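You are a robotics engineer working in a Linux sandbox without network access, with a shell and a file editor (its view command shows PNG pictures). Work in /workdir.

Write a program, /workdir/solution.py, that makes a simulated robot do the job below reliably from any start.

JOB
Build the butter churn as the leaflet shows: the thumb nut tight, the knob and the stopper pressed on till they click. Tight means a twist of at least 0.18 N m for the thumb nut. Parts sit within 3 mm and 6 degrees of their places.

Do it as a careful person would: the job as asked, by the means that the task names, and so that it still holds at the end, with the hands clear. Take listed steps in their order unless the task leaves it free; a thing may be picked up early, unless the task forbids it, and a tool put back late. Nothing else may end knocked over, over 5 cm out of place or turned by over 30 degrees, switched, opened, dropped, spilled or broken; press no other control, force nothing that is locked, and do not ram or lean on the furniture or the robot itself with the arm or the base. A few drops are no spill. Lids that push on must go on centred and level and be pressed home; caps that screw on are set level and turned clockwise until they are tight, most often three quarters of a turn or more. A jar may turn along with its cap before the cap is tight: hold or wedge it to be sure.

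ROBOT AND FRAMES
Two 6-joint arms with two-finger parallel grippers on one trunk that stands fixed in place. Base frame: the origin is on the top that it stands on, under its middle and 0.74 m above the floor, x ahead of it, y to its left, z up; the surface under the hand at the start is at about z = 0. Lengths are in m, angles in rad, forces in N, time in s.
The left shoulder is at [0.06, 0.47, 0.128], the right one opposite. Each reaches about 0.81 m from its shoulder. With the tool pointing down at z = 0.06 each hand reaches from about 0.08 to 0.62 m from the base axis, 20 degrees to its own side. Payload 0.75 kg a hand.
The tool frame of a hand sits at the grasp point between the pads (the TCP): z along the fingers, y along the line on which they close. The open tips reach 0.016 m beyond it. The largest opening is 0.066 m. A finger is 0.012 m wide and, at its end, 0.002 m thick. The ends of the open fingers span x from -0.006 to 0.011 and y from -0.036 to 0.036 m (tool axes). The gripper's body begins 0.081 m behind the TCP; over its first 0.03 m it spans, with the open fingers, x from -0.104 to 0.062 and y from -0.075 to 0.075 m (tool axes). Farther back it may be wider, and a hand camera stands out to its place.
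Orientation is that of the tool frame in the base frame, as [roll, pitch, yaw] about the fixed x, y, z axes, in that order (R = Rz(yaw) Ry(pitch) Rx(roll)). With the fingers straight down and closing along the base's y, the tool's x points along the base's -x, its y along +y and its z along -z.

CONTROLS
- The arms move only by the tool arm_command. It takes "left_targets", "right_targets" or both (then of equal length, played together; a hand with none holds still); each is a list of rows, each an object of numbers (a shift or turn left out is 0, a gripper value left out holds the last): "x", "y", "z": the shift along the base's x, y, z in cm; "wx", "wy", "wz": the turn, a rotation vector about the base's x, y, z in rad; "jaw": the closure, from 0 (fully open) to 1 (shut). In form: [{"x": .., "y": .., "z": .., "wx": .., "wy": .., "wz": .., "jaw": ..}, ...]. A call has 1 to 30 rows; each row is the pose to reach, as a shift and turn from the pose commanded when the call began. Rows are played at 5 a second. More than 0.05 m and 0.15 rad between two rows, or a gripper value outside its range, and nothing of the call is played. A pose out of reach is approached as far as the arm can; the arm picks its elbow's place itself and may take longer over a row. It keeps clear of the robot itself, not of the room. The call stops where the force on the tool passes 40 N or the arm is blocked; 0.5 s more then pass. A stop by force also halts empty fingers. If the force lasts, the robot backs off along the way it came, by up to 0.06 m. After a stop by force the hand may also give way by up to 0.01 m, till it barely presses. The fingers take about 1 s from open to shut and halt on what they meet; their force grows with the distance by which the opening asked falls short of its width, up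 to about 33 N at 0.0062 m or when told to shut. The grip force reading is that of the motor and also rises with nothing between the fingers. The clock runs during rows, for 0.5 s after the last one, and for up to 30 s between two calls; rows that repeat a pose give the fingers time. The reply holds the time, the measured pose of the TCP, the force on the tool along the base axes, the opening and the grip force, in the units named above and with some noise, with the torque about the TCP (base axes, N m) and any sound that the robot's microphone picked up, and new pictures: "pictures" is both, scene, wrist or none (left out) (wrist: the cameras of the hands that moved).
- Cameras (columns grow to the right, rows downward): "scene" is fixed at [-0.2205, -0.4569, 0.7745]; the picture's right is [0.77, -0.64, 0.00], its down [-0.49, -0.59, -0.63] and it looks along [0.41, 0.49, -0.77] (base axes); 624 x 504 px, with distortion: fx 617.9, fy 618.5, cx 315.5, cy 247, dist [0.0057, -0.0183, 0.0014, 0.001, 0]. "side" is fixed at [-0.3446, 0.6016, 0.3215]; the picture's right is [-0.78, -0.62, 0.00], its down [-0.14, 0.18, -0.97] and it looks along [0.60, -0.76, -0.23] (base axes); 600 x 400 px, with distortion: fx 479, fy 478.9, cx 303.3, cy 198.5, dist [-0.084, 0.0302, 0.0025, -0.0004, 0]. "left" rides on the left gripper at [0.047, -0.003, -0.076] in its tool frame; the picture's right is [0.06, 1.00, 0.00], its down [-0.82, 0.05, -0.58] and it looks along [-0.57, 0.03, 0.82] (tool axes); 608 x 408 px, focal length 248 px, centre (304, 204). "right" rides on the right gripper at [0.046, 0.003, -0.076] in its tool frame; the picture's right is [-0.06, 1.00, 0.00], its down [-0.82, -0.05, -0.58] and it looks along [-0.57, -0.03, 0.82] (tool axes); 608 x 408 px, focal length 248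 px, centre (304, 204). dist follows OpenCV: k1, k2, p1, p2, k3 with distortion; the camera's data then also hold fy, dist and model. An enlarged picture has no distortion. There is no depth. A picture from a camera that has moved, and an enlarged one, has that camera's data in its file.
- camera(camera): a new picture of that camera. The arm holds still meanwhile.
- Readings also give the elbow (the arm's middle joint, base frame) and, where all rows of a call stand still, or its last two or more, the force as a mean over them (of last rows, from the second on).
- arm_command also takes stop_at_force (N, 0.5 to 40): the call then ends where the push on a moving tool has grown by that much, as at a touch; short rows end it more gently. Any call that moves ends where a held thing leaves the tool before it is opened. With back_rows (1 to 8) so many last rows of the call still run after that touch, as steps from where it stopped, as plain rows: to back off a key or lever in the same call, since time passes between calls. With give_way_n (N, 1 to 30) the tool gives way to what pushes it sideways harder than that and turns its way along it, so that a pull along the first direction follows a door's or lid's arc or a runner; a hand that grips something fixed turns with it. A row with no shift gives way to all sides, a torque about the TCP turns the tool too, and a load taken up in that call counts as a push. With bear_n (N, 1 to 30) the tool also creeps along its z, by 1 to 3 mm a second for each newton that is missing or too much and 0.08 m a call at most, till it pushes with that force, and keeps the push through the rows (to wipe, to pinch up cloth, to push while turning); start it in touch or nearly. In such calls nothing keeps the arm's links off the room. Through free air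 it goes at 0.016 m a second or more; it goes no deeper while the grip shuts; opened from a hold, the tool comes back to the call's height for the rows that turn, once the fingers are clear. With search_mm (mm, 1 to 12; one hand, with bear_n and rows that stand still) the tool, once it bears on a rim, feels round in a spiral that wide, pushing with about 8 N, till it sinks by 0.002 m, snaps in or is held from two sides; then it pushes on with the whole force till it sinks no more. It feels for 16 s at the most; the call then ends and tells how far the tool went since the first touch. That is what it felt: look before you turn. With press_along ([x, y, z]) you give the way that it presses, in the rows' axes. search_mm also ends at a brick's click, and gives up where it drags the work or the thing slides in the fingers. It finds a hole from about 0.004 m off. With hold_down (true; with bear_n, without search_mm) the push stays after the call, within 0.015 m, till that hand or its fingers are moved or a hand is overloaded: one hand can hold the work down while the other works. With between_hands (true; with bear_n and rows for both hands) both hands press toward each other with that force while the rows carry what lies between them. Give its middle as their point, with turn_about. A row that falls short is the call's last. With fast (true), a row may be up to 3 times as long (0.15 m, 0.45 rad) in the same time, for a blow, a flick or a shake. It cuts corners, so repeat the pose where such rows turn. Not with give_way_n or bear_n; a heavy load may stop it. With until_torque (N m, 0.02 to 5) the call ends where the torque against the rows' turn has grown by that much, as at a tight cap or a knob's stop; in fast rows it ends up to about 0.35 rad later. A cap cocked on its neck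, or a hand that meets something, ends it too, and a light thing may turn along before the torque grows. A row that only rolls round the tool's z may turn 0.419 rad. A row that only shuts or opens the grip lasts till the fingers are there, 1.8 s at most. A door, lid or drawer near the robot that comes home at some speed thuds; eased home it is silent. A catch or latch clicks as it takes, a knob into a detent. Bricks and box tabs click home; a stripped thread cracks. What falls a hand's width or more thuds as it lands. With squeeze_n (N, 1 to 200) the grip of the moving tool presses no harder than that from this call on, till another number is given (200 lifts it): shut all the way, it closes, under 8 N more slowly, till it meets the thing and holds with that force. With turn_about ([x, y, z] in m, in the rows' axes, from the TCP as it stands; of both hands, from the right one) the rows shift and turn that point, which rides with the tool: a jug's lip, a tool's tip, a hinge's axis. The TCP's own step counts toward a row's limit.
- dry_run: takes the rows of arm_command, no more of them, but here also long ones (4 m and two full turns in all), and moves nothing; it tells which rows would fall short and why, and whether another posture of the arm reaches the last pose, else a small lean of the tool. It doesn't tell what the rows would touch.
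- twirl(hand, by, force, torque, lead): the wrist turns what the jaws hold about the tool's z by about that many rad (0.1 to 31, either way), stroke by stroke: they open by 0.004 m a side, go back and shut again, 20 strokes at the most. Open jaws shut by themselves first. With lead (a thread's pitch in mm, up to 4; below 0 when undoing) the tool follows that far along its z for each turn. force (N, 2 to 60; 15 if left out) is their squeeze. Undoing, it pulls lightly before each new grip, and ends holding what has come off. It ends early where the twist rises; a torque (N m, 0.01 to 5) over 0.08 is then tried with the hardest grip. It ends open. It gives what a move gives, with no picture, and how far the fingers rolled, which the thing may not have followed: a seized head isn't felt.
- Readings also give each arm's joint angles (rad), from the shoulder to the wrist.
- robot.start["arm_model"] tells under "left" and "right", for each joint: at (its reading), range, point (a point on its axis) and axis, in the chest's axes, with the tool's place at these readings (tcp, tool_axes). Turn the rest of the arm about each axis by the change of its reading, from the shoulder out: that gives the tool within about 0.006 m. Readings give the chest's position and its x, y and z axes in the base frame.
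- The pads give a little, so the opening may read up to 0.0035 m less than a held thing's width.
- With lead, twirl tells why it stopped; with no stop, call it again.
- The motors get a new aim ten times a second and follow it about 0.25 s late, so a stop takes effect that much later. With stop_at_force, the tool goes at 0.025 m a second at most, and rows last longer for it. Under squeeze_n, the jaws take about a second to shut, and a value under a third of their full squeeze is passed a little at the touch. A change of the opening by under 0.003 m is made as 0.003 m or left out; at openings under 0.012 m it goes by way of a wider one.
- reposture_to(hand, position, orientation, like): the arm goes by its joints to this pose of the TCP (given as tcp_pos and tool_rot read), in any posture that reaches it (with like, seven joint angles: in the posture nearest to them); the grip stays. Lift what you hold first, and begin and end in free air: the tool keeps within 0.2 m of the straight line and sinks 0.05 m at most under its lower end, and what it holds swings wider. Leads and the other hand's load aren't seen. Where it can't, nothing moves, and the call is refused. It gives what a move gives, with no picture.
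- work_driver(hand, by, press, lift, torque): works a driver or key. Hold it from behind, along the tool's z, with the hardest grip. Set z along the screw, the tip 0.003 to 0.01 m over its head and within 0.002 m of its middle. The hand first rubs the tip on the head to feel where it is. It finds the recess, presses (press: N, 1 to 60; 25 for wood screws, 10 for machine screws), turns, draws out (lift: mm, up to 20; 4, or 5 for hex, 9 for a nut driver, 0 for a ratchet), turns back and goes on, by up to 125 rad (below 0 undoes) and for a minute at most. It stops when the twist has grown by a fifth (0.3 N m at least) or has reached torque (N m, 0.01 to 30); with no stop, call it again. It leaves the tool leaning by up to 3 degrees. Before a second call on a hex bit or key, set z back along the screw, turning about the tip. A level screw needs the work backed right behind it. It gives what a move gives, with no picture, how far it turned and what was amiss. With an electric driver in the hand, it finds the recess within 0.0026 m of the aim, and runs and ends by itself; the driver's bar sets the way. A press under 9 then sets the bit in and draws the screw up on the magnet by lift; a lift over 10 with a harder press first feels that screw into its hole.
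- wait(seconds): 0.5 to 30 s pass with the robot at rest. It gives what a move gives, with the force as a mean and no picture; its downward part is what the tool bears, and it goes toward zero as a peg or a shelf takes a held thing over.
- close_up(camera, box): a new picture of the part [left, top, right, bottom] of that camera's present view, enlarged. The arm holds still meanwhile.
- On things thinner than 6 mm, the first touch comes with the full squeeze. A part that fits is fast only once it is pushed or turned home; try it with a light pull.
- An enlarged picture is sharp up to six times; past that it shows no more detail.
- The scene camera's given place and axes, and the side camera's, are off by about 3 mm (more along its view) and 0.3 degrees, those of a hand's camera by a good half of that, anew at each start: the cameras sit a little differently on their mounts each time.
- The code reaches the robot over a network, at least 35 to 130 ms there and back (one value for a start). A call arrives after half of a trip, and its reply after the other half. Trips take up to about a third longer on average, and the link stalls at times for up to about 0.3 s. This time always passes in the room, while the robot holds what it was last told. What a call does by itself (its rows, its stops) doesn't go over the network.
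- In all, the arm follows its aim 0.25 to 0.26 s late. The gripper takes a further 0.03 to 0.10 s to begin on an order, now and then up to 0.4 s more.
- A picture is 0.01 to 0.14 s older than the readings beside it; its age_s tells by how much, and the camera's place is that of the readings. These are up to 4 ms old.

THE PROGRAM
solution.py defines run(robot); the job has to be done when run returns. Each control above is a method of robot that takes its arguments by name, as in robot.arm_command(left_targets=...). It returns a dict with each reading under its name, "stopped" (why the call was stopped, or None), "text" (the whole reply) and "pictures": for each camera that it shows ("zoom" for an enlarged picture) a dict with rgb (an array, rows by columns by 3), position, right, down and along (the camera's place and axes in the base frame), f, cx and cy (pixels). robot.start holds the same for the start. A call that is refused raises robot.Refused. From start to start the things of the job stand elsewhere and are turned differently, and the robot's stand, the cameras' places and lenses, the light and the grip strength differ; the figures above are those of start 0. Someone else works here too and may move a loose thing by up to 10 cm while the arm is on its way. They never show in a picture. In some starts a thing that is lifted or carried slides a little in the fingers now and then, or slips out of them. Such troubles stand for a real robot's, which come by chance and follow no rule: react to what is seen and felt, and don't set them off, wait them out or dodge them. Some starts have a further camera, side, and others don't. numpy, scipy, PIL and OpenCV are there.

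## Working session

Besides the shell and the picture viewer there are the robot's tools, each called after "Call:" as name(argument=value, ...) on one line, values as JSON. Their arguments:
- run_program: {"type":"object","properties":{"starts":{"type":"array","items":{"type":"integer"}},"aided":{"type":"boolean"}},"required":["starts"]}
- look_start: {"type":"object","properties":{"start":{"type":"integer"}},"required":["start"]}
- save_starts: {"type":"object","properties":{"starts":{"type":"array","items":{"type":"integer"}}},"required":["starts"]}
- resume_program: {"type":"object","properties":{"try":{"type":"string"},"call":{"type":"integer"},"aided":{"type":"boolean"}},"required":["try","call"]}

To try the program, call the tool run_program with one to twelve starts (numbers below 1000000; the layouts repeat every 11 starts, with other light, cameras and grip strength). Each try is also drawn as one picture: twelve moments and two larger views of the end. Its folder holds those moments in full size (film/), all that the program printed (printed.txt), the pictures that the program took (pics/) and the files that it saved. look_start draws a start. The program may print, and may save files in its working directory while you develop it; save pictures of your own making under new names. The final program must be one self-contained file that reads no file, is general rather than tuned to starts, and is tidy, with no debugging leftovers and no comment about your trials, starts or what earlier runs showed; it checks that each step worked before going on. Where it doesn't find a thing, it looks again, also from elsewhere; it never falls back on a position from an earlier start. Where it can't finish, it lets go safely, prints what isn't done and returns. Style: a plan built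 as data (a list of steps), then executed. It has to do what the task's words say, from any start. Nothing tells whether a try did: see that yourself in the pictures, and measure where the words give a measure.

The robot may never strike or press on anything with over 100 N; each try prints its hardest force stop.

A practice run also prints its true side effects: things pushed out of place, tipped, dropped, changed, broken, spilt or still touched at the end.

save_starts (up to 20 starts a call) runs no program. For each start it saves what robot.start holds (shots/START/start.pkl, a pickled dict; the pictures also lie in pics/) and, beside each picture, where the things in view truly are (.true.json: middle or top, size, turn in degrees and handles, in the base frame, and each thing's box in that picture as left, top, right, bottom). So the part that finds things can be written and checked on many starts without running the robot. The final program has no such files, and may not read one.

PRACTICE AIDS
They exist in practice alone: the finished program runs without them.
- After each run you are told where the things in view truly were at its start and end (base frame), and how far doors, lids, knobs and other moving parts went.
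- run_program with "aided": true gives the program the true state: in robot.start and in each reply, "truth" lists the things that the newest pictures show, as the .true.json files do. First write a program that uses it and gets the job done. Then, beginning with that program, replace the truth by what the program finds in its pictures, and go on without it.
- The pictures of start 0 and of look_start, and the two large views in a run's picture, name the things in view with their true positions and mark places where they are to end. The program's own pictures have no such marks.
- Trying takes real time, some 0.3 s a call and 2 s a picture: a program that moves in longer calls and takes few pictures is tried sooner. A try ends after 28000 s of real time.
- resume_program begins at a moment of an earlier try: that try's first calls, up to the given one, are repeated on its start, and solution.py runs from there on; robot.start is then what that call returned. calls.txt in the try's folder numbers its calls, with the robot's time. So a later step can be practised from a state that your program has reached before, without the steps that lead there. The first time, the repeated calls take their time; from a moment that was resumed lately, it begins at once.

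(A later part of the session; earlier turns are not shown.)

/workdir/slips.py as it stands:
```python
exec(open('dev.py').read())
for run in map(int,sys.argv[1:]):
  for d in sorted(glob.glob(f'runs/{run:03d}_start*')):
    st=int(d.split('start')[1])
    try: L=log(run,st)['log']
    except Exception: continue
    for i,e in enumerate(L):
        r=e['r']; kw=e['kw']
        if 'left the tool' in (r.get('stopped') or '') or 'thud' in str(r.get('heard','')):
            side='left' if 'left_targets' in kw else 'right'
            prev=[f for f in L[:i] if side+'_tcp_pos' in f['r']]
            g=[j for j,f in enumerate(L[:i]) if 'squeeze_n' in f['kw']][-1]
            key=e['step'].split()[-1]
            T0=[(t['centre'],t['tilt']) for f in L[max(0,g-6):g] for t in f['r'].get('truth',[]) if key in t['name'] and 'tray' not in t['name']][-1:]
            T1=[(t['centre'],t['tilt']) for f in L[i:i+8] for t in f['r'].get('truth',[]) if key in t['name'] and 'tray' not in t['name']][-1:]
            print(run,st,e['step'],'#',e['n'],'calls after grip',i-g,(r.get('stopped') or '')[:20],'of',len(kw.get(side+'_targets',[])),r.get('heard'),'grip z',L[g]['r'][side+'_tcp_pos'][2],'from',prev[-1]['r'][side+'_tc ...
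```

Call:
run_program(starts=[800,801,802,803,804,805,806,807,808,809,810,811], aided=true)

```text
start 800: the program ran to its end; ended at 1132 s after 685 calls; force stops 0; side effects: none; picture: runs/026_start800/film.png
truly, at the start (base frame, m): churn pot middle [0.17, -0.037, 0.058], turned -115.0 degrees; churn shaft middle [0.262, -0.311, 0.081], turned -92.0 degrees; wooden dasher middle [0.238, 0.238, 0.016], turned -90.0 degrees; blue spacer middle [0.265, -0.201, 0.011], turned -92.0 degrees; wooden dasher middle [0.226, 0.142, 0.016], turned -90.0 degrees; churn lid middle [0.101, 0.215, 0.018], turned -90.0 degrees; white bush middle [0.208, -0.255, 0.014], turned -92.0 degrees; red crank middle [0.082, -0.246, 0.016], turned -92.0 degrees; steel washer middle [0.14, -0.314, 0.016], turned -92.0 degrees; green stopper middle [0.136, 0.118, 0.016], turned -90.0 degrees; thumb nut middle [0.144, -0.248, 0.012], turned -92.0 degrees; black knob middle [0.15, -0.191, 0.021], turned -92.0 degrees; napkin middle [0.315, 0.443, 0.02], its own corners [[0.324, 0.457, 0.001], [0.218, 0.387, 0.003], [0.215, 0.483, 0.008], [0.319, 0.418, 0.054]], 19% lying open; shaft tray middle [0.173, -0.254, 0.011], turned -92.0 degrees; dasher tray middle [0.156, 0.19, 0.007], turned -90.0 degrees
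truly, at the end (base frame, m): churn pot middle [0.205, -0.04, 0.058], turned -114.0 degrees; churn shaft middle [0.206, -0.041, 0.097], turned -47.0 degrees; wooden dasher middle [0.205, -0.04, 0.055], turned -47.0 degrees; blue spacer middle [0.205, -0.041, 0.074], turned -6.0 degrees; wooden dasher middle [0.206, -0.041, 0.093], turned -48.0 degrees; churn lid middle [0.206, -0.041, 0.122], turned 8.0 degrees; white bush middle [0.206, -0.041, 0.134], turned -108.0 degrees; red crank middle [0.228, -0.057, 0.156], turned -36.0 degrees; steel washer middle [0.207, -0.042, 0.158], turned -64.0 degrees; green stopper middle [0.241, -0.036, 0.126], turned -72.0 degrees; thumb nut middle [0.207, -0.042, 0.167], turned -135.0 degrees; black knob middle [0.252, -0.074, 0.17], turned -80.0 degrees; shaft tray middle [0.173, -0.254, 0.011], turned -92.0 degrees; dasher tray middle [0.156, 0.19, 0.007], turned -90.0 degrees; napkin middle [0.315, 0.443, 0.02], its own corners [[0.324, 0.457, 0.001], [0.218, 0.387, 0.003], [0.215, 0.483, 0.008], [0.319, 0.418, 0.054]], 19% lying open; churn leaflet middle [0.451, -0.037, 0.133], turned -84.0 degrees
SLIDE right [165. -35. 116.] [38.  0.  0.]
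end #685 t 1131.9

start 801: the program ran to its end; ended at 1475 s after 2043 calls; force stops 0; side effects: none; picture: runs/026_start801/film.png
truly, at the start (base frame, m): churn pot middle [0.198, -0.051, 0.058], turned -91.0 degrees; churn shaft middle [0.263, -0.306, 0.081], turned -88.0 degrees; wooden dasher middle [0.256, 0.233, 0.016], turned -92.0 degrees; blue spacer middle [0.26, -0.196, 0.011], turned -88.0 degrees; wooden dasher middle [0.24, 0.137, 0.016], turned -92.0 degrees; churn lid middle [0.118, 0.215, 0.018], turned -92.0 degrees; white bush middle [0.206, -0.252, 0.014], turned -88.0 degrees; red crank middle [0.079, -0.252, 0.016], turned -88.0 degrees; steel washer middle [0.141, -0.316, 0.016], turned -88.0 degrees; green stopper middle [0.149, 0.117, 0.016], turned -92.0 degrees; thumb nut middle [0.141, -0.249, 0.012], turned -88.0 degrees; black knob middle [0.145, -0.192, 0.021], turned -88.0 degrees; churn leaflet middle [0.484, -0.052, 0.133], turned -95.0 degrees; dasher tray middle [0.172, 0.188, 0.007], turned -92.0 degrees; shaft tray middle [0.171, -0.253, 0.011], turned -88.0 degrees
truly, at the end (base frame, m): churn pot middle [0.198, -0.051, 0.058], turned -91.0 degrees; churn shaft middle [0.199, -0.05, 0.097], turned -104.0 degrees; wooden dasher middle [0.198, -0.05, 0.055], turned -104.0 degrees; wooden dasher middle [0.199, -0.05, 0.093], turned -103.0 degrees; churn lid middle [0.199, -0.05, 0.122], turned 21.0 degrees; white bush middle [0.2, -0.05, 0.134], turned -104.0 degrees; red crank middle [0.222, -0.064, 0.144], turned -32.0 degrees; green stopper middle [0.232, -0.038, 0.126], turned -43.0 degrees; thumb nut middle [0.2, -0.051, 0.167], turned 124.0 degrees; black knob middle [0.153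, -0.212, 0.015], turned -150.0 degrees; shaft tray middle [0.171, -0.252, 0.011], turned -88.0 degrees; dasher tray middle [0.172, 0.188, 0.007], turned -92.0 degrees; napkin middle [0.315, 0.443, 0.02], its own corners [[0.324, 0.457, 0.001], [0.218, 0.387, 0.003], [0.215, 0.483, 0.008], [0.319, 0.418, 0.054]], 19% lying open; churn leaflet middle [0.484, -0.052, 0.133], turned -95.0 degrees
SETBACK crank #362: the right arm fell short: stopped in row 10 (right hand): the held thing left the tool; the commanded pose is now the measured one
SETBACK crank #377: the crank isn't seen on the churn
SETBACK crank #389: the crank isn't seen on the churn
MISSING ['knob']
MISSING ['knob']
SETBACK knob #914: the knob isn't found
MISSING ['knob']
SETBACK knob #1075: the knob isn't found
MISSING ['knob']
SETBACK knob #1237: the knob isn't found
MISSING ['knob']
SETBACK knob #1397: the knob isn't found
MISSING ['knob']
SETBACK knob #1559: the knob isn't found
MISSING ['knob']
SETBACK knob #1720: the knob isn't found
MISSING ['knob']
SETBACK knob #1881: the knob isn't found
MISSING ['knob']
SETBACK knob #2039: the knob isn't found
Not done: knob (the knob isn't found).
end #2043 t 1475.4

start 802: the program ran to its end; ended at 1057 s after 695 calls; force stops 0; side effects: none; picture: runs/026_start802/film.png
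truly, at the start (base frame, m): churn pot middle [0.185, -0.053, 0.058], turned -92.0 degrees; churn shaft middle [0.272, -0.304, 0.081], turned -89.0 degrees; wooden dasher middle [0.248, 0.23, 0.016], turned -91.0 degrees; blue spacer middle [0.27, -0.194, 0.011], turned -89.0 degrees; wooden dasher middle [0.234, 0.134, 0.016], turned -91.0 degrees; churn lid middle [0.11, 0.21, 0.018], turned -91.0 degrees; white bush middle [0.216, -0.25, 0.014], turned -89.0 degrees; red crank middle [0.089, -0.248, 0.016], turned -89.0 degrees; steel washer middle [0.151, -0.313, 0.016], turned -89.0 degrees; green stopper middle [0.143, 0.112, 0.016], turned -91.0 degrees; thumb nut middle [0.151, -0.246, 0.012], turned -89.0 degrees; black knob middle [0.155, -0.189, 0.021], turned -89.0 degrees; churn leaflet middle [0.453, -0.044, 0.133], turned -94.0 degrees; dasher tray middle [0.165, 0.184, 0.007], turned -91.0 degrees; shaft tray middle [0.181, -0.25, 0.011], turned -89.0 degrees
truly, at the end (base frame, m): churn pot middle [0.195, -0.053, 0.058], turned -92.0 degrees; churn shaft middle [0.196, -0.054, 0.097], turned -49.0 degrees; wooden dasher middle [0.195, -0.053, 0.055], turned -49.0 degrees; blue spacer middle [0.196, -0.053, 0.074], turned -11.0 degrees; wooden dasher middle [0.196, -0.054, 0.093], turned -49.0 degrees; churn lid middle [0.197, -0.053, 0.122], turned 16.0 degrees; white bush middle [0.197, -0.054, 0.134], turned -105.0 degrees; red crank middle [0.218, -0.07, 0.156], turned -38.0 degrees; steel washer middle [0.197, -0.054, 0.158], turned -67.0 degrees; green stopper middle [0.23, -0.044, 0.126], turned -47.0 degrees; thumb nut middle [0.198, -0.055, 0.167], turned -161.0 degrees; black knob middle [0.241, -0.088, 0.17], turned -54.0 degrees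; shaft tray middle [0.181, -0.251, 0.011], turned -89.0 degrees; dasher tray middle [0.165, 0.184, 0.007], turned -91.0 degrees; napkin middle [0.315, 0.443, 0.02], its own corners [[0.324, 0.457, 0.001], [0.218, 0.387, 0.003], [0.215, 0.483, 0.008], [0.319, 0.418, 0.054]], 19% lying open; churn leaflet middle [0.453, -0.044, 0.133], turned -94.0 degrees
SLIDE right [188. -57. 116.] [15.  0.  0.]
end #695 t 1057.2

start 803: the program ran to its end; ended at 1261 s after 798 calls; force stops 0; side effects: none; picture: runs/026_start803/film.png
truly, at the start (base frame, m): churn pot middle [0.19, -0.031, 0.058], turned -92.0 degrees; churn shaft middle [0.261, -0.317, 0.081], turned -91.0 degrees; wooden dasher middle [0.243, 0.229, 0.016], turned -92.0 degrees; blue spacer middle [0.263, -0.207, 0.011], turned -91.0 degrees; wooden dasher middle [0.227, 0.133, 0.016], turned -92.0 degrees; churn lid middle [0.105, 0.211, 0.018], turned -92.0 degrees; white bush middle [0.207, -0.261, 0.014], turned -91.0 degrees; red crank middle [0.08, -0.255, 0.016], turned -91.0 degrees; steel washer middle [0.139, -0.322, 0.016], turned -91.0 degrees; green stopper middle [0.136, 0.113, 0.016], turned -92.0 degrees; thumb nut middle [0.142, -0.255, 0.012], turned -91.0 degrees; black knob middle [0.148, -0.198, 0.021], turned -91.0 degrees; churn leaflet middle [0.449, -0.028, 0.133], turned -96.0 degrees; dasher tray middle [0.159, 0.184, 0.007], turned -92.0 degrees; shaft tray middle [0.172, -0.261, 0.011], turned -91.0 degrees
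truly, at the end (base frame, m): churn pot middle [0.203, -0.032, 0.058], turned -96.0 degrees; churn shaft middle [0.204, -0.032, 0.097], turned -101.0 degrees; wooden dasher middle [0.204, -0.032, 0.055], turned -42.0 degrees; blue spacer middle [0.204, -0.032, 0.074], turned -6.0 degrees; wooden dasher middle [0.205, -0.033, 0.093], turned -41.0 degrees; churn lid middle [0.204, -0.033, 0.122], turned 28.0 degrees; white bush middle [0.205, -0.032, 0.134], turned -101.0 degrees; red crank middle [0.228, -0.046, 0.156], turned -29.0 degrees; steel washer middle [0.206, -0.034, 0.158], turned -59.0 degrees; green stopper middle [0.235, -0.016, 0.126], turned -87.0 degrees; thumb nut middle [0.206, -0.033, 0.167], turned -121.0 degrees; black knob middle [0.254, -0.06, 0.17], turned -105.0 degrees; shaft tray middle [0.171, -0.261, 0.011], turned -91.0 degrees; dasher tray middle [0.159, 0.184, 0.007], turned -92.0 degrees; napkin middle [0.315, 0.443, 0.02], its own corners [[0.324, 0.457, 0.001], [0.218, 0.387, 0.003], [0.215, 0.483, 0.008], [0.319, 0.418, 0.054]], 19% lying open; churn leaflet middle [0.449, -0.028, 0.133], turned -96.0 degrees
SLIDE right [187. -28. 116.] [16.  0.  0.]
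end #798 t 1261.2

start 804: the program ran to its end; ended at 1018 s after 688 calls; force stops 0; side effects: none; picture: runs/026_start804/film.png
truly, at the start (base frame, m): churn pot middle [0.19, -0.036, 0.058], turned -80.0 degrees; churn shaft middle [0.26, -0.311, 0.081], turned -88.0 degrees; wooden dasher middle [0.249, 0.24, 0.016], turned -86.0 degrees; blue spacer middle [0.257, -0.201, 0.011], turned -88.0 degrees; wooden dasher middle [0.243, 0.143, 0.016], turned -86.0 degrees; churn lid middle [0.114, 0.208, 0.018], turned -86.0 degrees; white bush middle [0.204, -0.258, 0.014], turned -88.0 degrees; red crank middle [0.077, -0.257, 0.016], turned -88.0 degrees; steel washer middle [0.139, -0.322, 0.016], turned -88.0 degrees; green stopper middle [0.155, 0.113, 0.016], turned -86.0 degrees; thumb nut middle [0.139, -0.255, 0.012], turned -88.0 degrees; black knob middle [0.142, -0.198, 0.021], turned -88.0 degrees; napkin middle [0.315, 0.443, 0.02], its own corners [[0.324, 0.457, 0.001], [0.218, 0.387, 0.003], [0.215, 0.483, 0.008], [0.319, 0.418, 0.054]], 19% lying open; shaft tray middle [0.169, -0.259, 0.011], turned -88.0 degrees; dasher tray middle [0.17, 0.186, 0.007], turned -86.0 degrees; churn leaflet middle [0.474, -0.049, 0.133], turned -86.0 degrees
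truly, at the end (base frame, m): churn pot middle [0.204, -0.037, 0.058], turned -81.0 degrees; churn shaft middle [0.205, -0.038, 0.097], turned -45.0 degrees; wooden dasher middle [0.205, -0.037, 0.055], turned -46.0 degrees; blue spacer middle [0.205, -0.037, 0.074], turned -7.0 degrees; wooden dasher middle [0.206, -0.038, 0.093], turned 15.0 degrees; churn lid middle [0.206, -0.037, 0.122], turned 31.0 degrees; white bush middle [0.206, -0.038, 0.134], turned -108.0 degrees; red crank middle [0.228, -0.053, 0.156], turned -33.0 degrees; steel washer middle [0.206, -0.039, 0.158], turned -55.0 degrees; green stopper middle [0.236, -0.02, 0.126], turned -73.0 degrees; thumb nut middle [0.207, -0.039, 0.167], turned -129.0 degrees; black knob middle [0.253, -0.069, 0.17], turned -86.0 degrees; shaft tray middle [0.169, -0.259, 0.011], turned -88.0 degrees; dasher tray middle [0.17, 0.186, 0.007], turned -86.0 degrees; napkin middle [0.315, 0.443, 0.02], its own corners [[0.324, 0.457, 0.001], [0.218, 0.387, 0.003], [0.215, 0.483, 0.008], [0.319, 0.418, 0.054]], 19% lying open; churn leaflet middle [0.474, -0.049, 0.133], turned -86.0 degrees
SLIDE right [184. -35. 116.] [19.  0.  0.]
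end #688 t 1018.1

start 805: the program ran to its end; ended at 1065 s after 700 calls; force stops 0; side effects: none; picture: runs/026_start805/film.png
truly, at the start (base frame, m): churn pot middle [0.201, -0.04, 0.058], turned -78.0 degrees; churn shaft middle [0.276, -0.305, 0.081], turned -90.0 degrees; wooden dasher middle [0.254, 0.222, 0.016], turned -95.0 degrees; blue spacer middle [0.277, -0.195, 0.011], turned -90.0 degrees; wooden dasher middle [0.233, 0.128, 0.016], turned -95.0 degrees; churn lid middle [0.115, 0.212, 0.018], turned -95.0 degrees; white bush middle [0.222, -0.249, 0.014], turned -90.0 degrees; red crank middle [0.095, -0.244, 0.016], turned -90.0 degrees; steel washer middle [0.154, -0.311, 0.016], turned -90.0 degrees; green stopper middle [0.141, 0.112, 0.016], turned -95.0 degrees; thumb nut middle [0.157, -0.244, 0.012], turned -90.0 degrees; black knob middle [0.162, -0.187, 0.021], turned -90.0 degrees; churn leaflet middle [0.459, -0.035, 0.133], turned -86.0 degrees; dasher tray middle [0.168, 0.182, 0.007], turned -95.0 degrees; shaft tray middle [0.187, -0.249, 0.011], turned -90.0 degrees
truly, at the end (base frame, m): churn pot middle [0.202, -0.047, 0.058], turned -81.0 degrees; churn shaft middle [0.203, -0.048, 0.097], turned -45.0 degrees; wooden dasher middle [0.202, -0.047, 0.055], turned -46.0 degrees; blue spacer middle [0.202, -0.048, 0.074], turned -13.0 degrees; wooden dasher middle [0.203, -0.047, 0.093], turned 14.0 degrees; churn lid middle [0.203, -0.048, 0.122], turned 25.0 degrees; white bush middle [0.204, -0.048, 0.134], turned -73.0 degrees; red crank middle [0.226, -0.062, 0.156], turned -33.0 degrees; steel washer middle [0.205, -0.048, 0.158], turned -65.0 degrees; green stopper middle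 [0.235, -0.033, 0.126], turned -79.0 degrees; thumb nut middle [0.205, -0.049, 0.167], turned -132.0 degrees; black knob middle [0.251, -0.079, 0.17], turned -71.0 degrees; shaft tray middle [0.186, -0.249, 0.011], turned -90.0 degrees; dasher tray middle [0.168, 0.182, 0.007], turned -95.0 degrees; napkin middle [0.315, 0.443, 0.02], its own corners [[0.324, 0.457, 0.001], [0.218, 0.387, 0.003], [0.215, 0.483, 0.008], [0.319, 0.418, 0.054]], 19% lying open; churn leaflet middle [0.459, -0.035, 0.133], turned -86.0 degrees
end #700 t 1065.0

start 806: the program ran to its end; ended at 1172 s after 729 calls; force stops 0; side effects: none; picture: runs/026_start806/film.png
truly, at the start (base frame, m): churn pot middle [0.17, -0.044, 0.058], turned -74.0 degrees; churn shaft middle [0.255, -0.327, 0.081], turned -95.0 degrees; wooden dasher middle [0.243, 0.233, 0.016], turned -91.0 degrees; blue spacer middle [0.265, -0.218, 0.011], turned -95.0 degrees; wooden dasher middle [0.229, 0.137, 0.016], turned -91.0 degrees; churn lid middle [0.106, 0.212, 0.018], turned -91.0 degrees; white bush middle [0.205, -0.268, 0.014], turned -95.0 degrees; red crank middle [0.079, -0.252, 0.016], turned -95.0 degrees; steel washer middle [0.133, -0.323, 0.016], turned -95.0 degrees; green stopper middle [0.139, 0.114, 0.016], turned -91.0 degrees; thumb nut middle [0.141, -0.257, 0.012], turned -95.0 degrees; black knob middle [0.151, -0.2, 0.021], turned -95.0 degrees; churn leaflet middle [0.481, -0.033, 0.133], turned -83.0 degrees; dasher tray middle [0.16, 0.186, 0.007], turned -91.0 degrees; shaft tray middle [0.17, -0.264, 0.011], turned -95.0 degrees; turmeric cup middle [0.224, 0.06, -0.155], turned -90.0 degrees
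truly, at the end (base frame, m): churn pot middle [0.204, -0.043, 0.058], turned -79.0 degrees; churn shaft middle [0.206, -0.044, 0.097], turned -106.0 degrees; wooden dasher middle [0.205, -0.043, 0.055], turned 14.0 degrees; wooden dasher middle [0.206, -0.043, 0.093], turned -46.0 degrees; churn lid middle [0.206, -0.043, 0.122], turned 18.0 degrees; white bush middle [0.206, -0.043, 0.134], turned -105.0 degrees; red crank middle [0.228, -0.059, 0.156], turned -35.0 degrees; steel washer middle [0.207, -0.043, 0.158], turned -76.0 degrees; green stopper middle [0.239, -0.033, 0.126], turned -72.0 degrees; thumb nut middle [0.207, -0.044, 0.167], turned 119.0 degrees; black knob middle [0.253, -0.075, 0.17], turned -97.0 degrees; shaft tray middle [0.17, -0.264, 0.011], turned -95.0 degrees; dasher tray middle [0.16, 0.186, 0.007], turned -91.0 degrees; napkin middle [0.315, 0.443, 0.02], its own corners [[0.324, 0.457, 0.001], [0.218, 0.387, 0.003], [0.215, 0.483, 0.008], [0.319, 0.418, 0.054]], 19% lying open; rose petal cup middle [0.224, 0.224, -0.155], turned -90.0 degrees; churn leaflet middle [0.481, -0.033, 0.133], turned -83.0 degrees
SLIDE right [165. -40. 116.] [38.  0.  0.]
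end #729 t 1171.9

start 807: the program ran to its end; ended at 932 s after 623 calls; force stops 0; side effects: none; picture: runs/026_start807/film.png
truly, at the start (base frame, m): churn pot middle [0.196, -0.047, 0.058], turned -100.0 degrees; churn shaft middle [0.256, -0.321, 0.081], turned -92.0 degrees; wooden dasher middle [0.257, 0.241, 0.016], turned -89.0 degrees; blue spacer middle [0.26, -0.211, 0.011], turned -92.0 degrees; wooden dasher middle [0.246, 0.144, 0.016], turned -89.0 degrees; churn lid middle [0.12, 0.215, 0.018], turned -89.0 degrees; white bush middle [0.203, -0.264, 0.014], turned -92.0 degrees; red crank middle [0.077, -0.255, 0.016], turned -92.0 degrees; steel washer middle [0.134, -0.323, 0.016], turned -92.0 degrees; green stopper middle [0.157, 0.119, 0.016], turned -89.0 degrees; thumb nut middle [0.139, -0.257, 0.012], turned -92.0 degrees; black knob middle [0.146, -0.2, 0.021], turned -92.0 degrees; churn leaflet middle [0.48, -0.058, 0.133], turned -88.0 degrees; dasher tray middle [0.176, 0.191, 0.007], turned -89.0 degrees; shaft tray middle [0.168, -0.263, 0.011], turned -92.0 degrees
truly, at the end (base frame, m): churn pot middle [0.196, -0.047, 0.058], turned -100.0 degrees; wooden dasher middle [0.197, -0.048, 0.055], turned -46.0 degrees; blue spacer middle [0.197, -0.048, 0.074], turned -17.0 degrees; wooden dasher middle [0.198, -0.048, 0.093], turned 14.0 degrees; churn lid middle [0.198, -0.048, 0.122], turned 18.0 degrees; white bush middle [0.198, -0.048, 0.134], turned -135.0 degrees; red crank middle [0.22, -0.063, 0.156], turned -34.0 degrees; steel washer middle [0.199, -0.049, 0.158], turned -71.0 degrees; green stopper middle [0.231, -0.037, 0.126], turned -40.0 degrees; thumb nut middle [0.199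, -0.049, 0.167], turned 134.0 degrees; black knob middle [0.245, -0.08, 0.17], turned -77.0 degrees; shaft tray middle [0.168, -0.263, 0.011], turned -92.0 degrees; dasher tray middle [0.176, 0.191, 0.007], turned -89.0 degrees; napkin middle [0.315, 0.443, 0.02], its own corners [[0.324, 0.457, 0.001], [0.218, 0.387, 0.003], [0.215, 0.483, 0.008], [0.319, 0.418, 0.054]], 19% lying open; churn leaflet middle [0.48, -0.058, 0.133], turned -88.0 degrees; spice box middle [0.306, 0.397, -0.165], turned -90.0 degrees
end #623 t 932.1

start 808: the program ran to its end; ended at 1016 s after 685 calls; force stops 0; side effects: none; picture: runs/026_start808/film.png
truly, at the start (base frame, m): churn pot middle [0.202, -0.045, 0.058], turned -81.0 degrees; churn shaft middle [0.275, -0.311, 0.081], turned -92.0 degrees; wooden dasher middle [0.255, 0.23, 0.016], turned -90.0 degrees; blue spacer middle [0.279, -0.201, 0.011], turned -92.0 degrees; wooden dasher middle [0.243, 0.134, 0.016], turned -90.0 degrees; churn lid middle [0.118, 0.207, 0.018], turned -90.0 degrees; white bush middle [0.222, -0.254, 0.014], turned -92.0 degrees; red crank middle [0.096, -0.245, 0.016], turned -92.0 degrees; steel washer middle [0.153, -0.314, 0.016], turned -92.0 degrees; green stopper middle [0.153, 0.11, 0.016], turned -90.0 degrees; thumb nut middle [0.158, -0.247, 0.012], turned -92.0 degrees; black knob middle [0.165, -0.19, 0.021], turned -92.0 degrees; churn leaflet middle [0.453, -0.022, 0.133], turned -93.0 degrees; dasher tray middle [0.173, 0.182, 0.007], turned -90.0 degrees; shaft tray middle [0.187, -0.253, 0.011], turned -92.0 degrees
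truly, at the end (base frame, m): churn pot middle [0.202, -0.045, 0.058], turned -82.0 degrees; churn shaft middle [0.203, -0.046, 0.097], turned -50.0 degrees; wooden dasher middle [0.202, -0.045, 0.055], turned -51.0 degrees; wooden dasher middle [0.203, -0.046, 0.093], turned 10.0 degrees; churn lid middle [0.203, -0.045, 0.122], turned 30.0 degrees; white bush middle [0.203, -0.046, 0.134], turned -80.0 degrees; red crank middle [0.225, -0.062, 0.156], turned -38.0 degrees; steel washer middle [0.204, -0.046, 0.158], turned -66.0 degrees; green stopper middle [0.233, -0.028, 0.126], turned -38.0 degrees; thumb nut middle [0.205, -0.047, 0.167], turned -133.0 degrees; black knob middle [0.248, -0.081, 0.17], turned -71.0 degrees; shaft tray middle [0.187, -0.254, 0.011], turned -93.0 degrees; dasher tray middle [0.173, 0.182, 0.007], turned -90.0 degrees; napkin middle [0.315, 0.443, 0.02], its own corners [[0.324, 0.457, 0.001], [0.218, 0.387, 0.003], [0.215, 0.483, 0.008], [0.319, 0.418, 0.054]], 19% lying open; churn leaflet middle [0.453, -0.022, 0.133], turned -93.0 degrees
end #685 t 1016.2

start 809: the program ran to its end; ended at 1076 s after 692 calls; force stops 0; side effects: none; picture: runs/026_start809/film.png
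truly, at the start (base frame, m): churn pot middle [0.195, -0.045, 0.058], turned -70.0 degrees; churn shaft middle [0.26, -0.314, 0.081], turned -89.0 degrees; wooden dasher middle [0.242, 0.242, 0.016], turned -89.0 degrees; blue spacer middle [0.257, -0.204, 0.011], turned -89.0 degrees; wooden dasher middle [0.232, 0.145, 0.016], turned -89.0 degrees; churn lid middle [0.106, 0.216, 0.018], turned -89.0 degrees; white bush middle [0.204, -0.261, 0.014], turned -89.0 degrees; red crank middle [0.077, -0.26, 0.016], turned -89.0 degrees; steel washer middle [0.138, -0.324, 0.016], turned -89.0 degrees; green stopper middle [0.142, 0.12, 0.016], turned -89.0 degrees; thumb nut middle [0.139, -0.257, 0.012], turned -89.0 degrees; black knob middle [0.142, -0.2, 0.021], turned -89.0 degrees; churn leaflet middle [0.464, -0.069, 0.133], turned -99.0 degrees; dasher tray middle [0.161, 0.192, 0.007], turned -89.0 degrees; shaft tray middle [0.169, -0.262, 0.011], turned -89.0 degrees
truly, at the end (base frame, m): churn pot middle [0.193, -0.047, 0.058], turned -72.0 degrees; churn shaft middle [0.194, -0.048, 0.097], turned -105.0 degrees; wooden dasher middle [0.194, -0.047, 0.055], turned -45.0 degrees; blue spacer middle [0.194, -0.048, 0.074], turned -16.0 degrees; wooden dasher middle [0.195, -0.048, 0.093], turned -45.0 degrees; churn lid middle [0.194, -0.048, 0.122], turned 26.0 degrees; white bush middle [0.195, -0.048, 0.135], turned -100.0 degrees; red crank middle [0.217, -0.063, 0.156], turned -33.0 degrees; steel washer middle [0.196, -0.049, 0.158], turned -67.0 degrees; green stopper middle [0.226, -0.033, 0.126], turned -55.0 degrees; thumb nut middle [0.196, -0.049, 0.167], turned -122.0 degrees; black knob middle [0.242, -0.079, 0.17], turned -88.0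 degrees; shaft tray middle [0.169, -0.262, 0.011], turned -89.0 degrees; dasher tray middle [0.161, 0.192, 0.007], turned -89.0 degrees; napkin middle [0.315, 0.443, 0.02], its own corners [[0.324, 0.457, 0.001], [0.218, 0.387, 0.003], [0.215, 0.483, 0.008], [0.319, 0.418, 0.054]], 19% lying open; churn leaflet middle [0.464, -0.069, 0.133], turned -99.0 degrees
end #692 t 1075.8

start 810: the program ran to its end; ended at 1135 s after 737 calls; force stops 0; side effects: none; picture: runs/026_start810/film.png
truly, at the start (base frame, m): churn pot middle [0.202, -0.053, 0.058], turned -84.0 degrees; churn shaft middle [0.257, -0.328, 0.081], turned -93.0 degrees; wooden dasher middle [0.255, 0.23, 0.016], turned -90.0 degrees; blue spacer middle [0.262, -0.218, 0.011], turned -93.0 degrees; wooden dasher middle [0.243, 0.134, 0.016], turned -90.0 degrees; churn lid middle [0.118, 0.207, 0.018], turned -90.0 degrees; white bush middle [0.205, -0.27, 0.014], turned -93.0 degrees; red crank middle [0.078, -0.26, 0.016], turned -93.0 degrees; steel washer middle [0.135, -0.329, 0.016], turned -93.0 degrees; green stopper middle [0.153, 0.11, 0.016], turned -90.0 degrees; thumb nut middle [0.14, -0.262, 0.012], turned -93.0 degrees; black knob middle [0.148, -0.205, 0.021], turned -93.0 degrees; napkin middle [0.315, 0.443, 0.02], its own corners [[0.324, 0.457, 0.001], [0.218, 0.387, 0.003], [0.215, 0.483, 0.008], [0.319, 0.418, 0.054]], 19% lying open; shaft tray middle [0.17, -0.269, 0.011], turned -93.0 degrees; churn leaflet middle [0.457, -0.077, 0.133], turned -90.0 degrees
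truly, at the end (base frame, m): churn pot middle [0.213, -0.058, 0.058], turned -81.0 degrees; churn shaft middle [0.214, -0.059, 0.097], turned -109.0 degrees; wooden dasher middle [0.213, -0.058, 0.055], turned -49.0 degrees; blue spacer middle [0.214, -0.059, 0.074], turned -12.0 degrees; wooden dasher middle [0.214, -0.059, 0.093], turned 11.0 degrees; churn lid middle [0.214, -0.059, 0.122], turned 29.0 degrees; white bush middle [0.215, -0.059, 0.134], turned -132.0 degrees; red crank middle [0.236, -0.075, 0.156], turned -37.0 degrees; steel washer middle [0.215, -0.06, 0.158], turned -67.0 degrees; green stopper middle [0.245, -0.042, 0.126], turned -45.0 degrees; thumb nut middle [0.215, -0.06, 0.167], turned -136.0 degrees; black knob middle [0.259, -0.093, 0.171], turned -78.0 degrees; shaft tray middle [0.17, -0.269, 0.011], turned -93.0 degrees; dasher tray middle [0.173, 0.182, 0.007], turned -90.0 degrees; napkin middle [0.315, 0.443, 0.02], its own corners [[0.324, 0.457, 0.001], [0.218, 0.387, 0.003], [0.215, 0.483, 0.008], [0.319, 0.418, 0.054]], 19% lying open; churn leaflet middle [0.457, -0.077, 0.133], turned -90.0 degrees
SLIDE right [188. -42. 116.] [15.  0.  0.]
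end #737 t 1134.7

start 811: the program ran to its end; ended at 1114 s after 695 calls; force stops 0; side effects: none; picture: runs/026_start811/film.png
truly, at the start (base frame, m): churn pot middle [0.17, -0.037, 0.058], turned -115.0 degrees; churn shaft middle [0.262, -0.311, 0.081], turned -92.0 degrees; wooden dasher middle [0.238, 0.238, 0.016], turned -90.0 degrees; blue spacer middle [0.265, -0.201, 0.011], turned -92.0 degrees; wooden dasher middle [0.226, 0.142, 0.016], turned -90.0 degrees; churn lid middle [0.101, 0.215, 0.018], turned -90.0 degrees; white bush middle [0.208, -0.255, 0.014], turned -92.0 degrees; red crank middle [0.082, -0.246, 0.016], turned -92.0 degrees; steel washer middle [0.139, -0.315, 0.016], turned -92.0 degrees; green stopper middle [0.136, 0.118, 0.016], turned -90.0 degrees; thumb nut middle [0.144, -0.248, 0.012], turned -92.0 degrees; black knob middle [0.15, -0.191, 0.021], turned -92.0 degrees; churn leaflet middle [0.451, -0.037, 0.133], turned -84.0 degrees; dasher tray middle [0.156, 0.19, 0.007], turned -90.0 degrees; shaft tray middle [0.173, -0.254, 0.011], turned -92.0 degrees
truly, at the end (base frame, m): churn pot middle [0.203, -0.037, 0.058], turned -117.0 degrees; churn shaft middle [0.205, -0.037, 0.097], turned -47.0 degrees; wooden dasher middle [0.204, -0.037, 0.055], turned -47.0 degrees; wooden dasher middle [0.205, -0.037, 0.093], turned -47.0 degrees; churn lid middle [0.205, -0.037, 0.122], turned 15.0 degrees; white bush middle [0.205, -0.037, 0.134], turned -138.0 degrees; red crank middle [0.228, -0.052, 0.156], turned -35.0 degrees; steel washer middle [0.206, -0.037, 0.158], turned -66.0 degrees; green stopper middle [0.239, -0.028, 0.126], turned -71.0 degrees; thumb nut middle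 [0.207, -0.038, 0.167], turned -155.0 degrees; black knob middle [0.252, -0.069, 0.17], turned -98.0 degrees; shaft tray middle [0.173, -0.254, 0.011], turned -92.0 degrees; dasher tray middle [0.156, 0.19, 0.007], turned -90.0 degrees; napkin middle [0.315, 0.443, 0.02], its own corners [[0.324, 0.457, 0.001], [0.218, 0.387, 0.003], [0.215, 0.483, 0.008], [0.319, 0.418, 0.054]], 19% lying open; churn leaflet middle [0.451, -0.037, 0.133], turned -84.0 degrees
SLIDE right [165. -34. 116.] [38.  0.  0.]
end #695 t 1113.8
```

```bash
cd /workdir; awk '/== crank/{p=1} /== washer/{p=0} p' runs/026_start801/debug.txt | grep -v "trim\|dip" | head -70 | cut -c1-140; python3 slips.py 25 26 | cut -c1-330
```

```text
== crank #342 t 442.7 offsets [-0.   0.1  0.1  3.8 -3.6 -0.6]
     #350 crank s20 0.70/372 d [ 1.4  0.1 -1.4] err [9 3 0] tilt 0/0.8 yaw 1
     #350 crank s2 0.70/438 d [-0.1  0.   0. ] err [9 3 1] tilt 0/1.8 yaw 1
     #352 crank s5 0.69/458 d [ 0.3 -0.2 -0.3] err [9 3 0] tilt 0/0.7 yaw 1
   align tol 2.5 miss [-1.2 -0.3] above -0.1 rot [0.2 0.5 0.2]
     #355 crank s5 0.72/453 d [-0.3 -0.2 -0.5] err [9 2 0] tilt 0/0.6 yaw 1
   align tol 1.2 miss [-0.5  0.3] above 0.8 rot [-0.3 -0.1  0.4]
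     #358 held crank s2 0.69/290 d [ 0.1  0.7 -0.4] err [ 9  3 -2] tilt 2/0.7 yaw 1
     #358 held crank s6 0.73/289 d [ 0.2  0.8 -0.9] err [ 9  3 -2] tilt 2/2.2 yaw 1
     #358 held crank s6 0.73/288 d [0.2 0.8 4. ] err [ 9  3 -2] tilt 2/2.1 yaw 1
     #358 held crank s6 0.73/294 d [0.2 0.7 8.9] err [ 9  3 -2] tilt 2/2.0 yaw 1
     #358 held crank s6 0.71/364 d [ 0.1  0.6 13.6] err [ 9  2 -2] tilt 2/0.4 yaw 2
     #358 held crank s6 0.71/291 d [-0.2  0.6 -0.8] err [ 9  3 -2] tilt 2/2.2 yaw 1
     #358 held crank s6 0.74/351 d [ 0.5  0.9 -0.8] err [ 9  3 -2] tilt 2/0.2 yaw 1
     #358 held crank s6 0.72/293 d [-0.1  1.4 -1.3] err [ 9  3 -2] tilt 2/2.2 yaw 1
     #358 held crank s6 0.69/328 d [0.4 0.4 0.6] err [9 3 0] tilt 2/2.9 yaw 1
   #362 STOPPED stopped in row 10 (right hand): the held thing left the tool; the commanded pose is now the measured one
SETBACK crank #362: the right arm fell short: stopped in row 10 (right hand): the held thing left the tool; the commanded pose is now the me
     #371 lid s4 0.77/379 d [-0.4 -0.1 -0.7] err [ 4  6 -3] tilt 0/0.4 yaw -4
     #372 lid s25 0.76/379 d [-0.  -0.1 -0.1] err [ 3  6 -3] tilt 0/0.3 yaw -2
     #372 lid s2 0.75/379 d [-0.  0.  0.] err [ 3  6 -3] tilt 0/0.3 yaw -2
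     #373 shaft s3 0.63/175 d [ 1.1 -0.7 -0.1] err [ 3  6 -2] tilt 0/0.5 yaw -10
== crank #373 t 477.1 offsets [ 0.  -0.   0.1  3.8 -3.7 -0.5]
     #375 crank s8 0.14/419 NO d [-4.6 -1.6 -1.5] err [118  72 144] tilt 164/1.1 yaw -30
     #376 crank s8 0.18/451 NO d [-6.7 -0.2 -0.2] err [123  79 153] tilt 164/4.0 yaw -11
     #377 crank s8 0.28/437 NO d [-6.7  0.4  5.2] err [118  75 167] tilt 164/2.0 yaw -26
SETBACK crank #377: the crank isn't seen on the churn
     #383 lid s4 0.78/382 d [-0.5  0.1 -0.8] err [ 3  6 -3] tilt 0/0.3 yaw -1
     #384 lid s25 0.76/382 d [-0.   0.2  0. ] err [ 3  6 -2] tilt 0/0.3 yaw -2
     #384 lid s2 0.75/381 d [0. 0. 0.] err [ 3  6 -2] tilt 0/0.3 yaw -2
     #385 shaft s3 0.59/177 d [ 1.  -0.5 -0.1] err [ 3  6 -2] tilt 0/0.2 yaw 5
== crank #385 t 489.9 offsets [ 0.  -0.1  0.1  3.8 -3.7 -0.5]
     #387 crank s8 0.18/442 NO d [-5.1  1.9  1.2] err [122  78 147] tilt 164/1.1 yaw -19
     #388 crank s8 0.16/380 NO d [-6.6  0.5  0.6] err [109  72 155] tilt 164/1.1 yaw -45
     #389 crank s8 0.25/383 NO d [-6.8 -0.4  5.9] err [114  73 168] tilt 164/2.7 yaw -35
SETBACK crank #389: the crank isn't seen on the churn
== crank #391 t 501.0 offsets [ 0.  -0.1  0.1  3.8 -3.7 -0.5]
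== survey right #392
     #396 nut s4 0.73/259 d [-0.   0.2  0.9] err [7 5 1] tilt 0/1.9
     #397 crank s4 0.36/470 d [-0.2  0.4  0.9] err [5 8 8] tilt 164/11.0 yaw 3
     #398 crank s4 0.35/400 d [ 1.2  1.3 -7.2] err [-20   2   0] tilt 164/7.9 yaw -142
     #399 crank s4 0.21/476 NO d [-0.2  0.3 -3.1] err [ 4 10  1] tilt 164/0.2 yaw 177
     #400 knob s4 0.30/322 NO d [  1.2  -1.9 -22.3] err [ -2 -97 -15] tilt 88/4.7
     #401 knob s4 0.19/281 NO d [ 0.2 -2.3  1.2] err [ 6 -3  7] tilt 88/3.7
     #402 knob s4 0.15/269 NO d [ 0.5 -1.1  3.8] err [ 0  8 10] tilt 88/0.7
     #403 washer s4 0.67/475 d [-1.   1.2  2.5] err [8 5 0] tilt 0/0.2
     #416 knob s4 0.13/318 NO d [-0.3  0.2 -1.1] err [ 5 10  4] tilt 88/1.3
     #417 knob s4 0.21/314 NO d [-0.1 -0.1 -1.8] err [11 -4  4] tilt 88/1.5
     #427 knob s4 0.21/322 NO d [-0.2  0.2 -2.5] err [11 -4  3] tilt 88/2.8
     #431 knob s4 0.18/309 NO d [-0.2  1.   4.5] err [ 8  4 10] tilt 88/2.8
     #432 knob s4 0.17/282 NO d [ 0.8 -1.3 -1.2] err [ 6 13  6] tilt 88/2.6
     #433 knob s4 0.14/172 NO d [-0.1 -0.2 -0.3] err [ -9 163   5] tilt 88/3.8
     #443 knob s4 0.25/122 NO d [-0.1 -0.2  1.3] err [118 170   8] tilt 88/0.7
     #444 knob s4 0.15/276 NO d [ 1.6 -2.4 -5.5] err [ 6 13  3] tilt 88/2.8
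     #445 knob s4 0.18/310 NO d [0.3 0.4 2.4] err [ 8  4 11] tilt 88/3.6
     #449 knob s4 0.21/333 NO d [ 0.2  0.5 -1.7] err [ 7  0 -1] tilt 88/2.1
     #459 knob s4 0.22/337 NO d [-0.  -0.5  0.9] err [  9 -11   7] tilt 88/1.7
     #460 knob s4 0.17/336 NO d [-0.7 -0.1  1.4] err [ 5 -1  5] tilt 88/1.7
     #464 knob s4 0.23/244 NO d [ 0.4 -0.2  3.9] err [143  65  10] tilt 88/3.6
     #465 knob s4 0.18/336 NO d [-0.   0.4  1.8] err [259 168  12] tilt 88/2.9
     #466 knob s4 0.17/335 NO d [-0.5 -0.6  0. ] err [253 150   7] tilt 88/4.2
     #476 knob s4 0.21/117 NO d [-0.  -0.5 -1.2] err [ 95 209   5] tilt 88/3.2
     #477 knob s4 0.17/216 NO d [ 0.2  0.  -0.4] err [15  5  6] tilt 88/2.3
     #481 knob s4 0.13/249 NO d [ 2.  -2.8 -0.8] err [  18 -210    5] tilt 88/0.4
     #491 knob s4 0.25/156 NO d [-0.1  0.1 -0.1] err [ 16 -21   5] tilt 88/3.2
MISSING ['knob']
     #496 crank s20 0.51/449 d [ 1.5 -1.4  2.2] err [6 6 7] tilt 164/5.0 yaw 2
     #496 crank s2 0.50/464 d [ 0.1 -0.1 -1.7] err [6 6 8] tilt 164/8.5 yaw 2
     #499 crank s5 0.47/443 d [-0.1  0.1  0.5] err [6 6 5] tilt 164/3.2 yaw 2
   align tol 2.5 miss [-0.4  0.1] above -1.2 rot [-0.2  0.5 -1. ]
25 700 crank # 461 calls after grip 1 stopped in row 6 (ri of 6 None grip z 0.0163 from [0.0837, -0.2409, 0.0163] to [0.0864, -0.2388, 0.0582] [([0.078, -0.26, 0.016], 0)] [([0.083, -0.251, 0.016], 0)]
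25 700 knob # 822 calls after grip 53  of 2 thud grip z 0.0278 from [0.28, -0.0873, 0.1878] to [0.278, -0.087, 0.1842] [([0.147, -0.205, 0.021], 0)] [([0.322, -0.101, 0.011], 88)]
25 705 upper dasher # 208 calls after grip 11 stopped in row 7 (le of 7 None grip z 0.0312 from [0.2256, 0.0062, 0.2231] to [0.2041, -0.0351, 0.2136] [([0.243, 0.143, 0.016], 0)] [([0.203, -0.037, 0.093], 0)]
26 801 crank # 362 calls after grip 6 stopped in row 10 (r of 19 None grip z 0.0211 from [0.0892, -0.2417, 0.0625] to [0.164, -0.1259, 0.1647] [([0.079, -0.252, 0.016], 0)] [([0.09, -0.143, 0.009], 164)]
```

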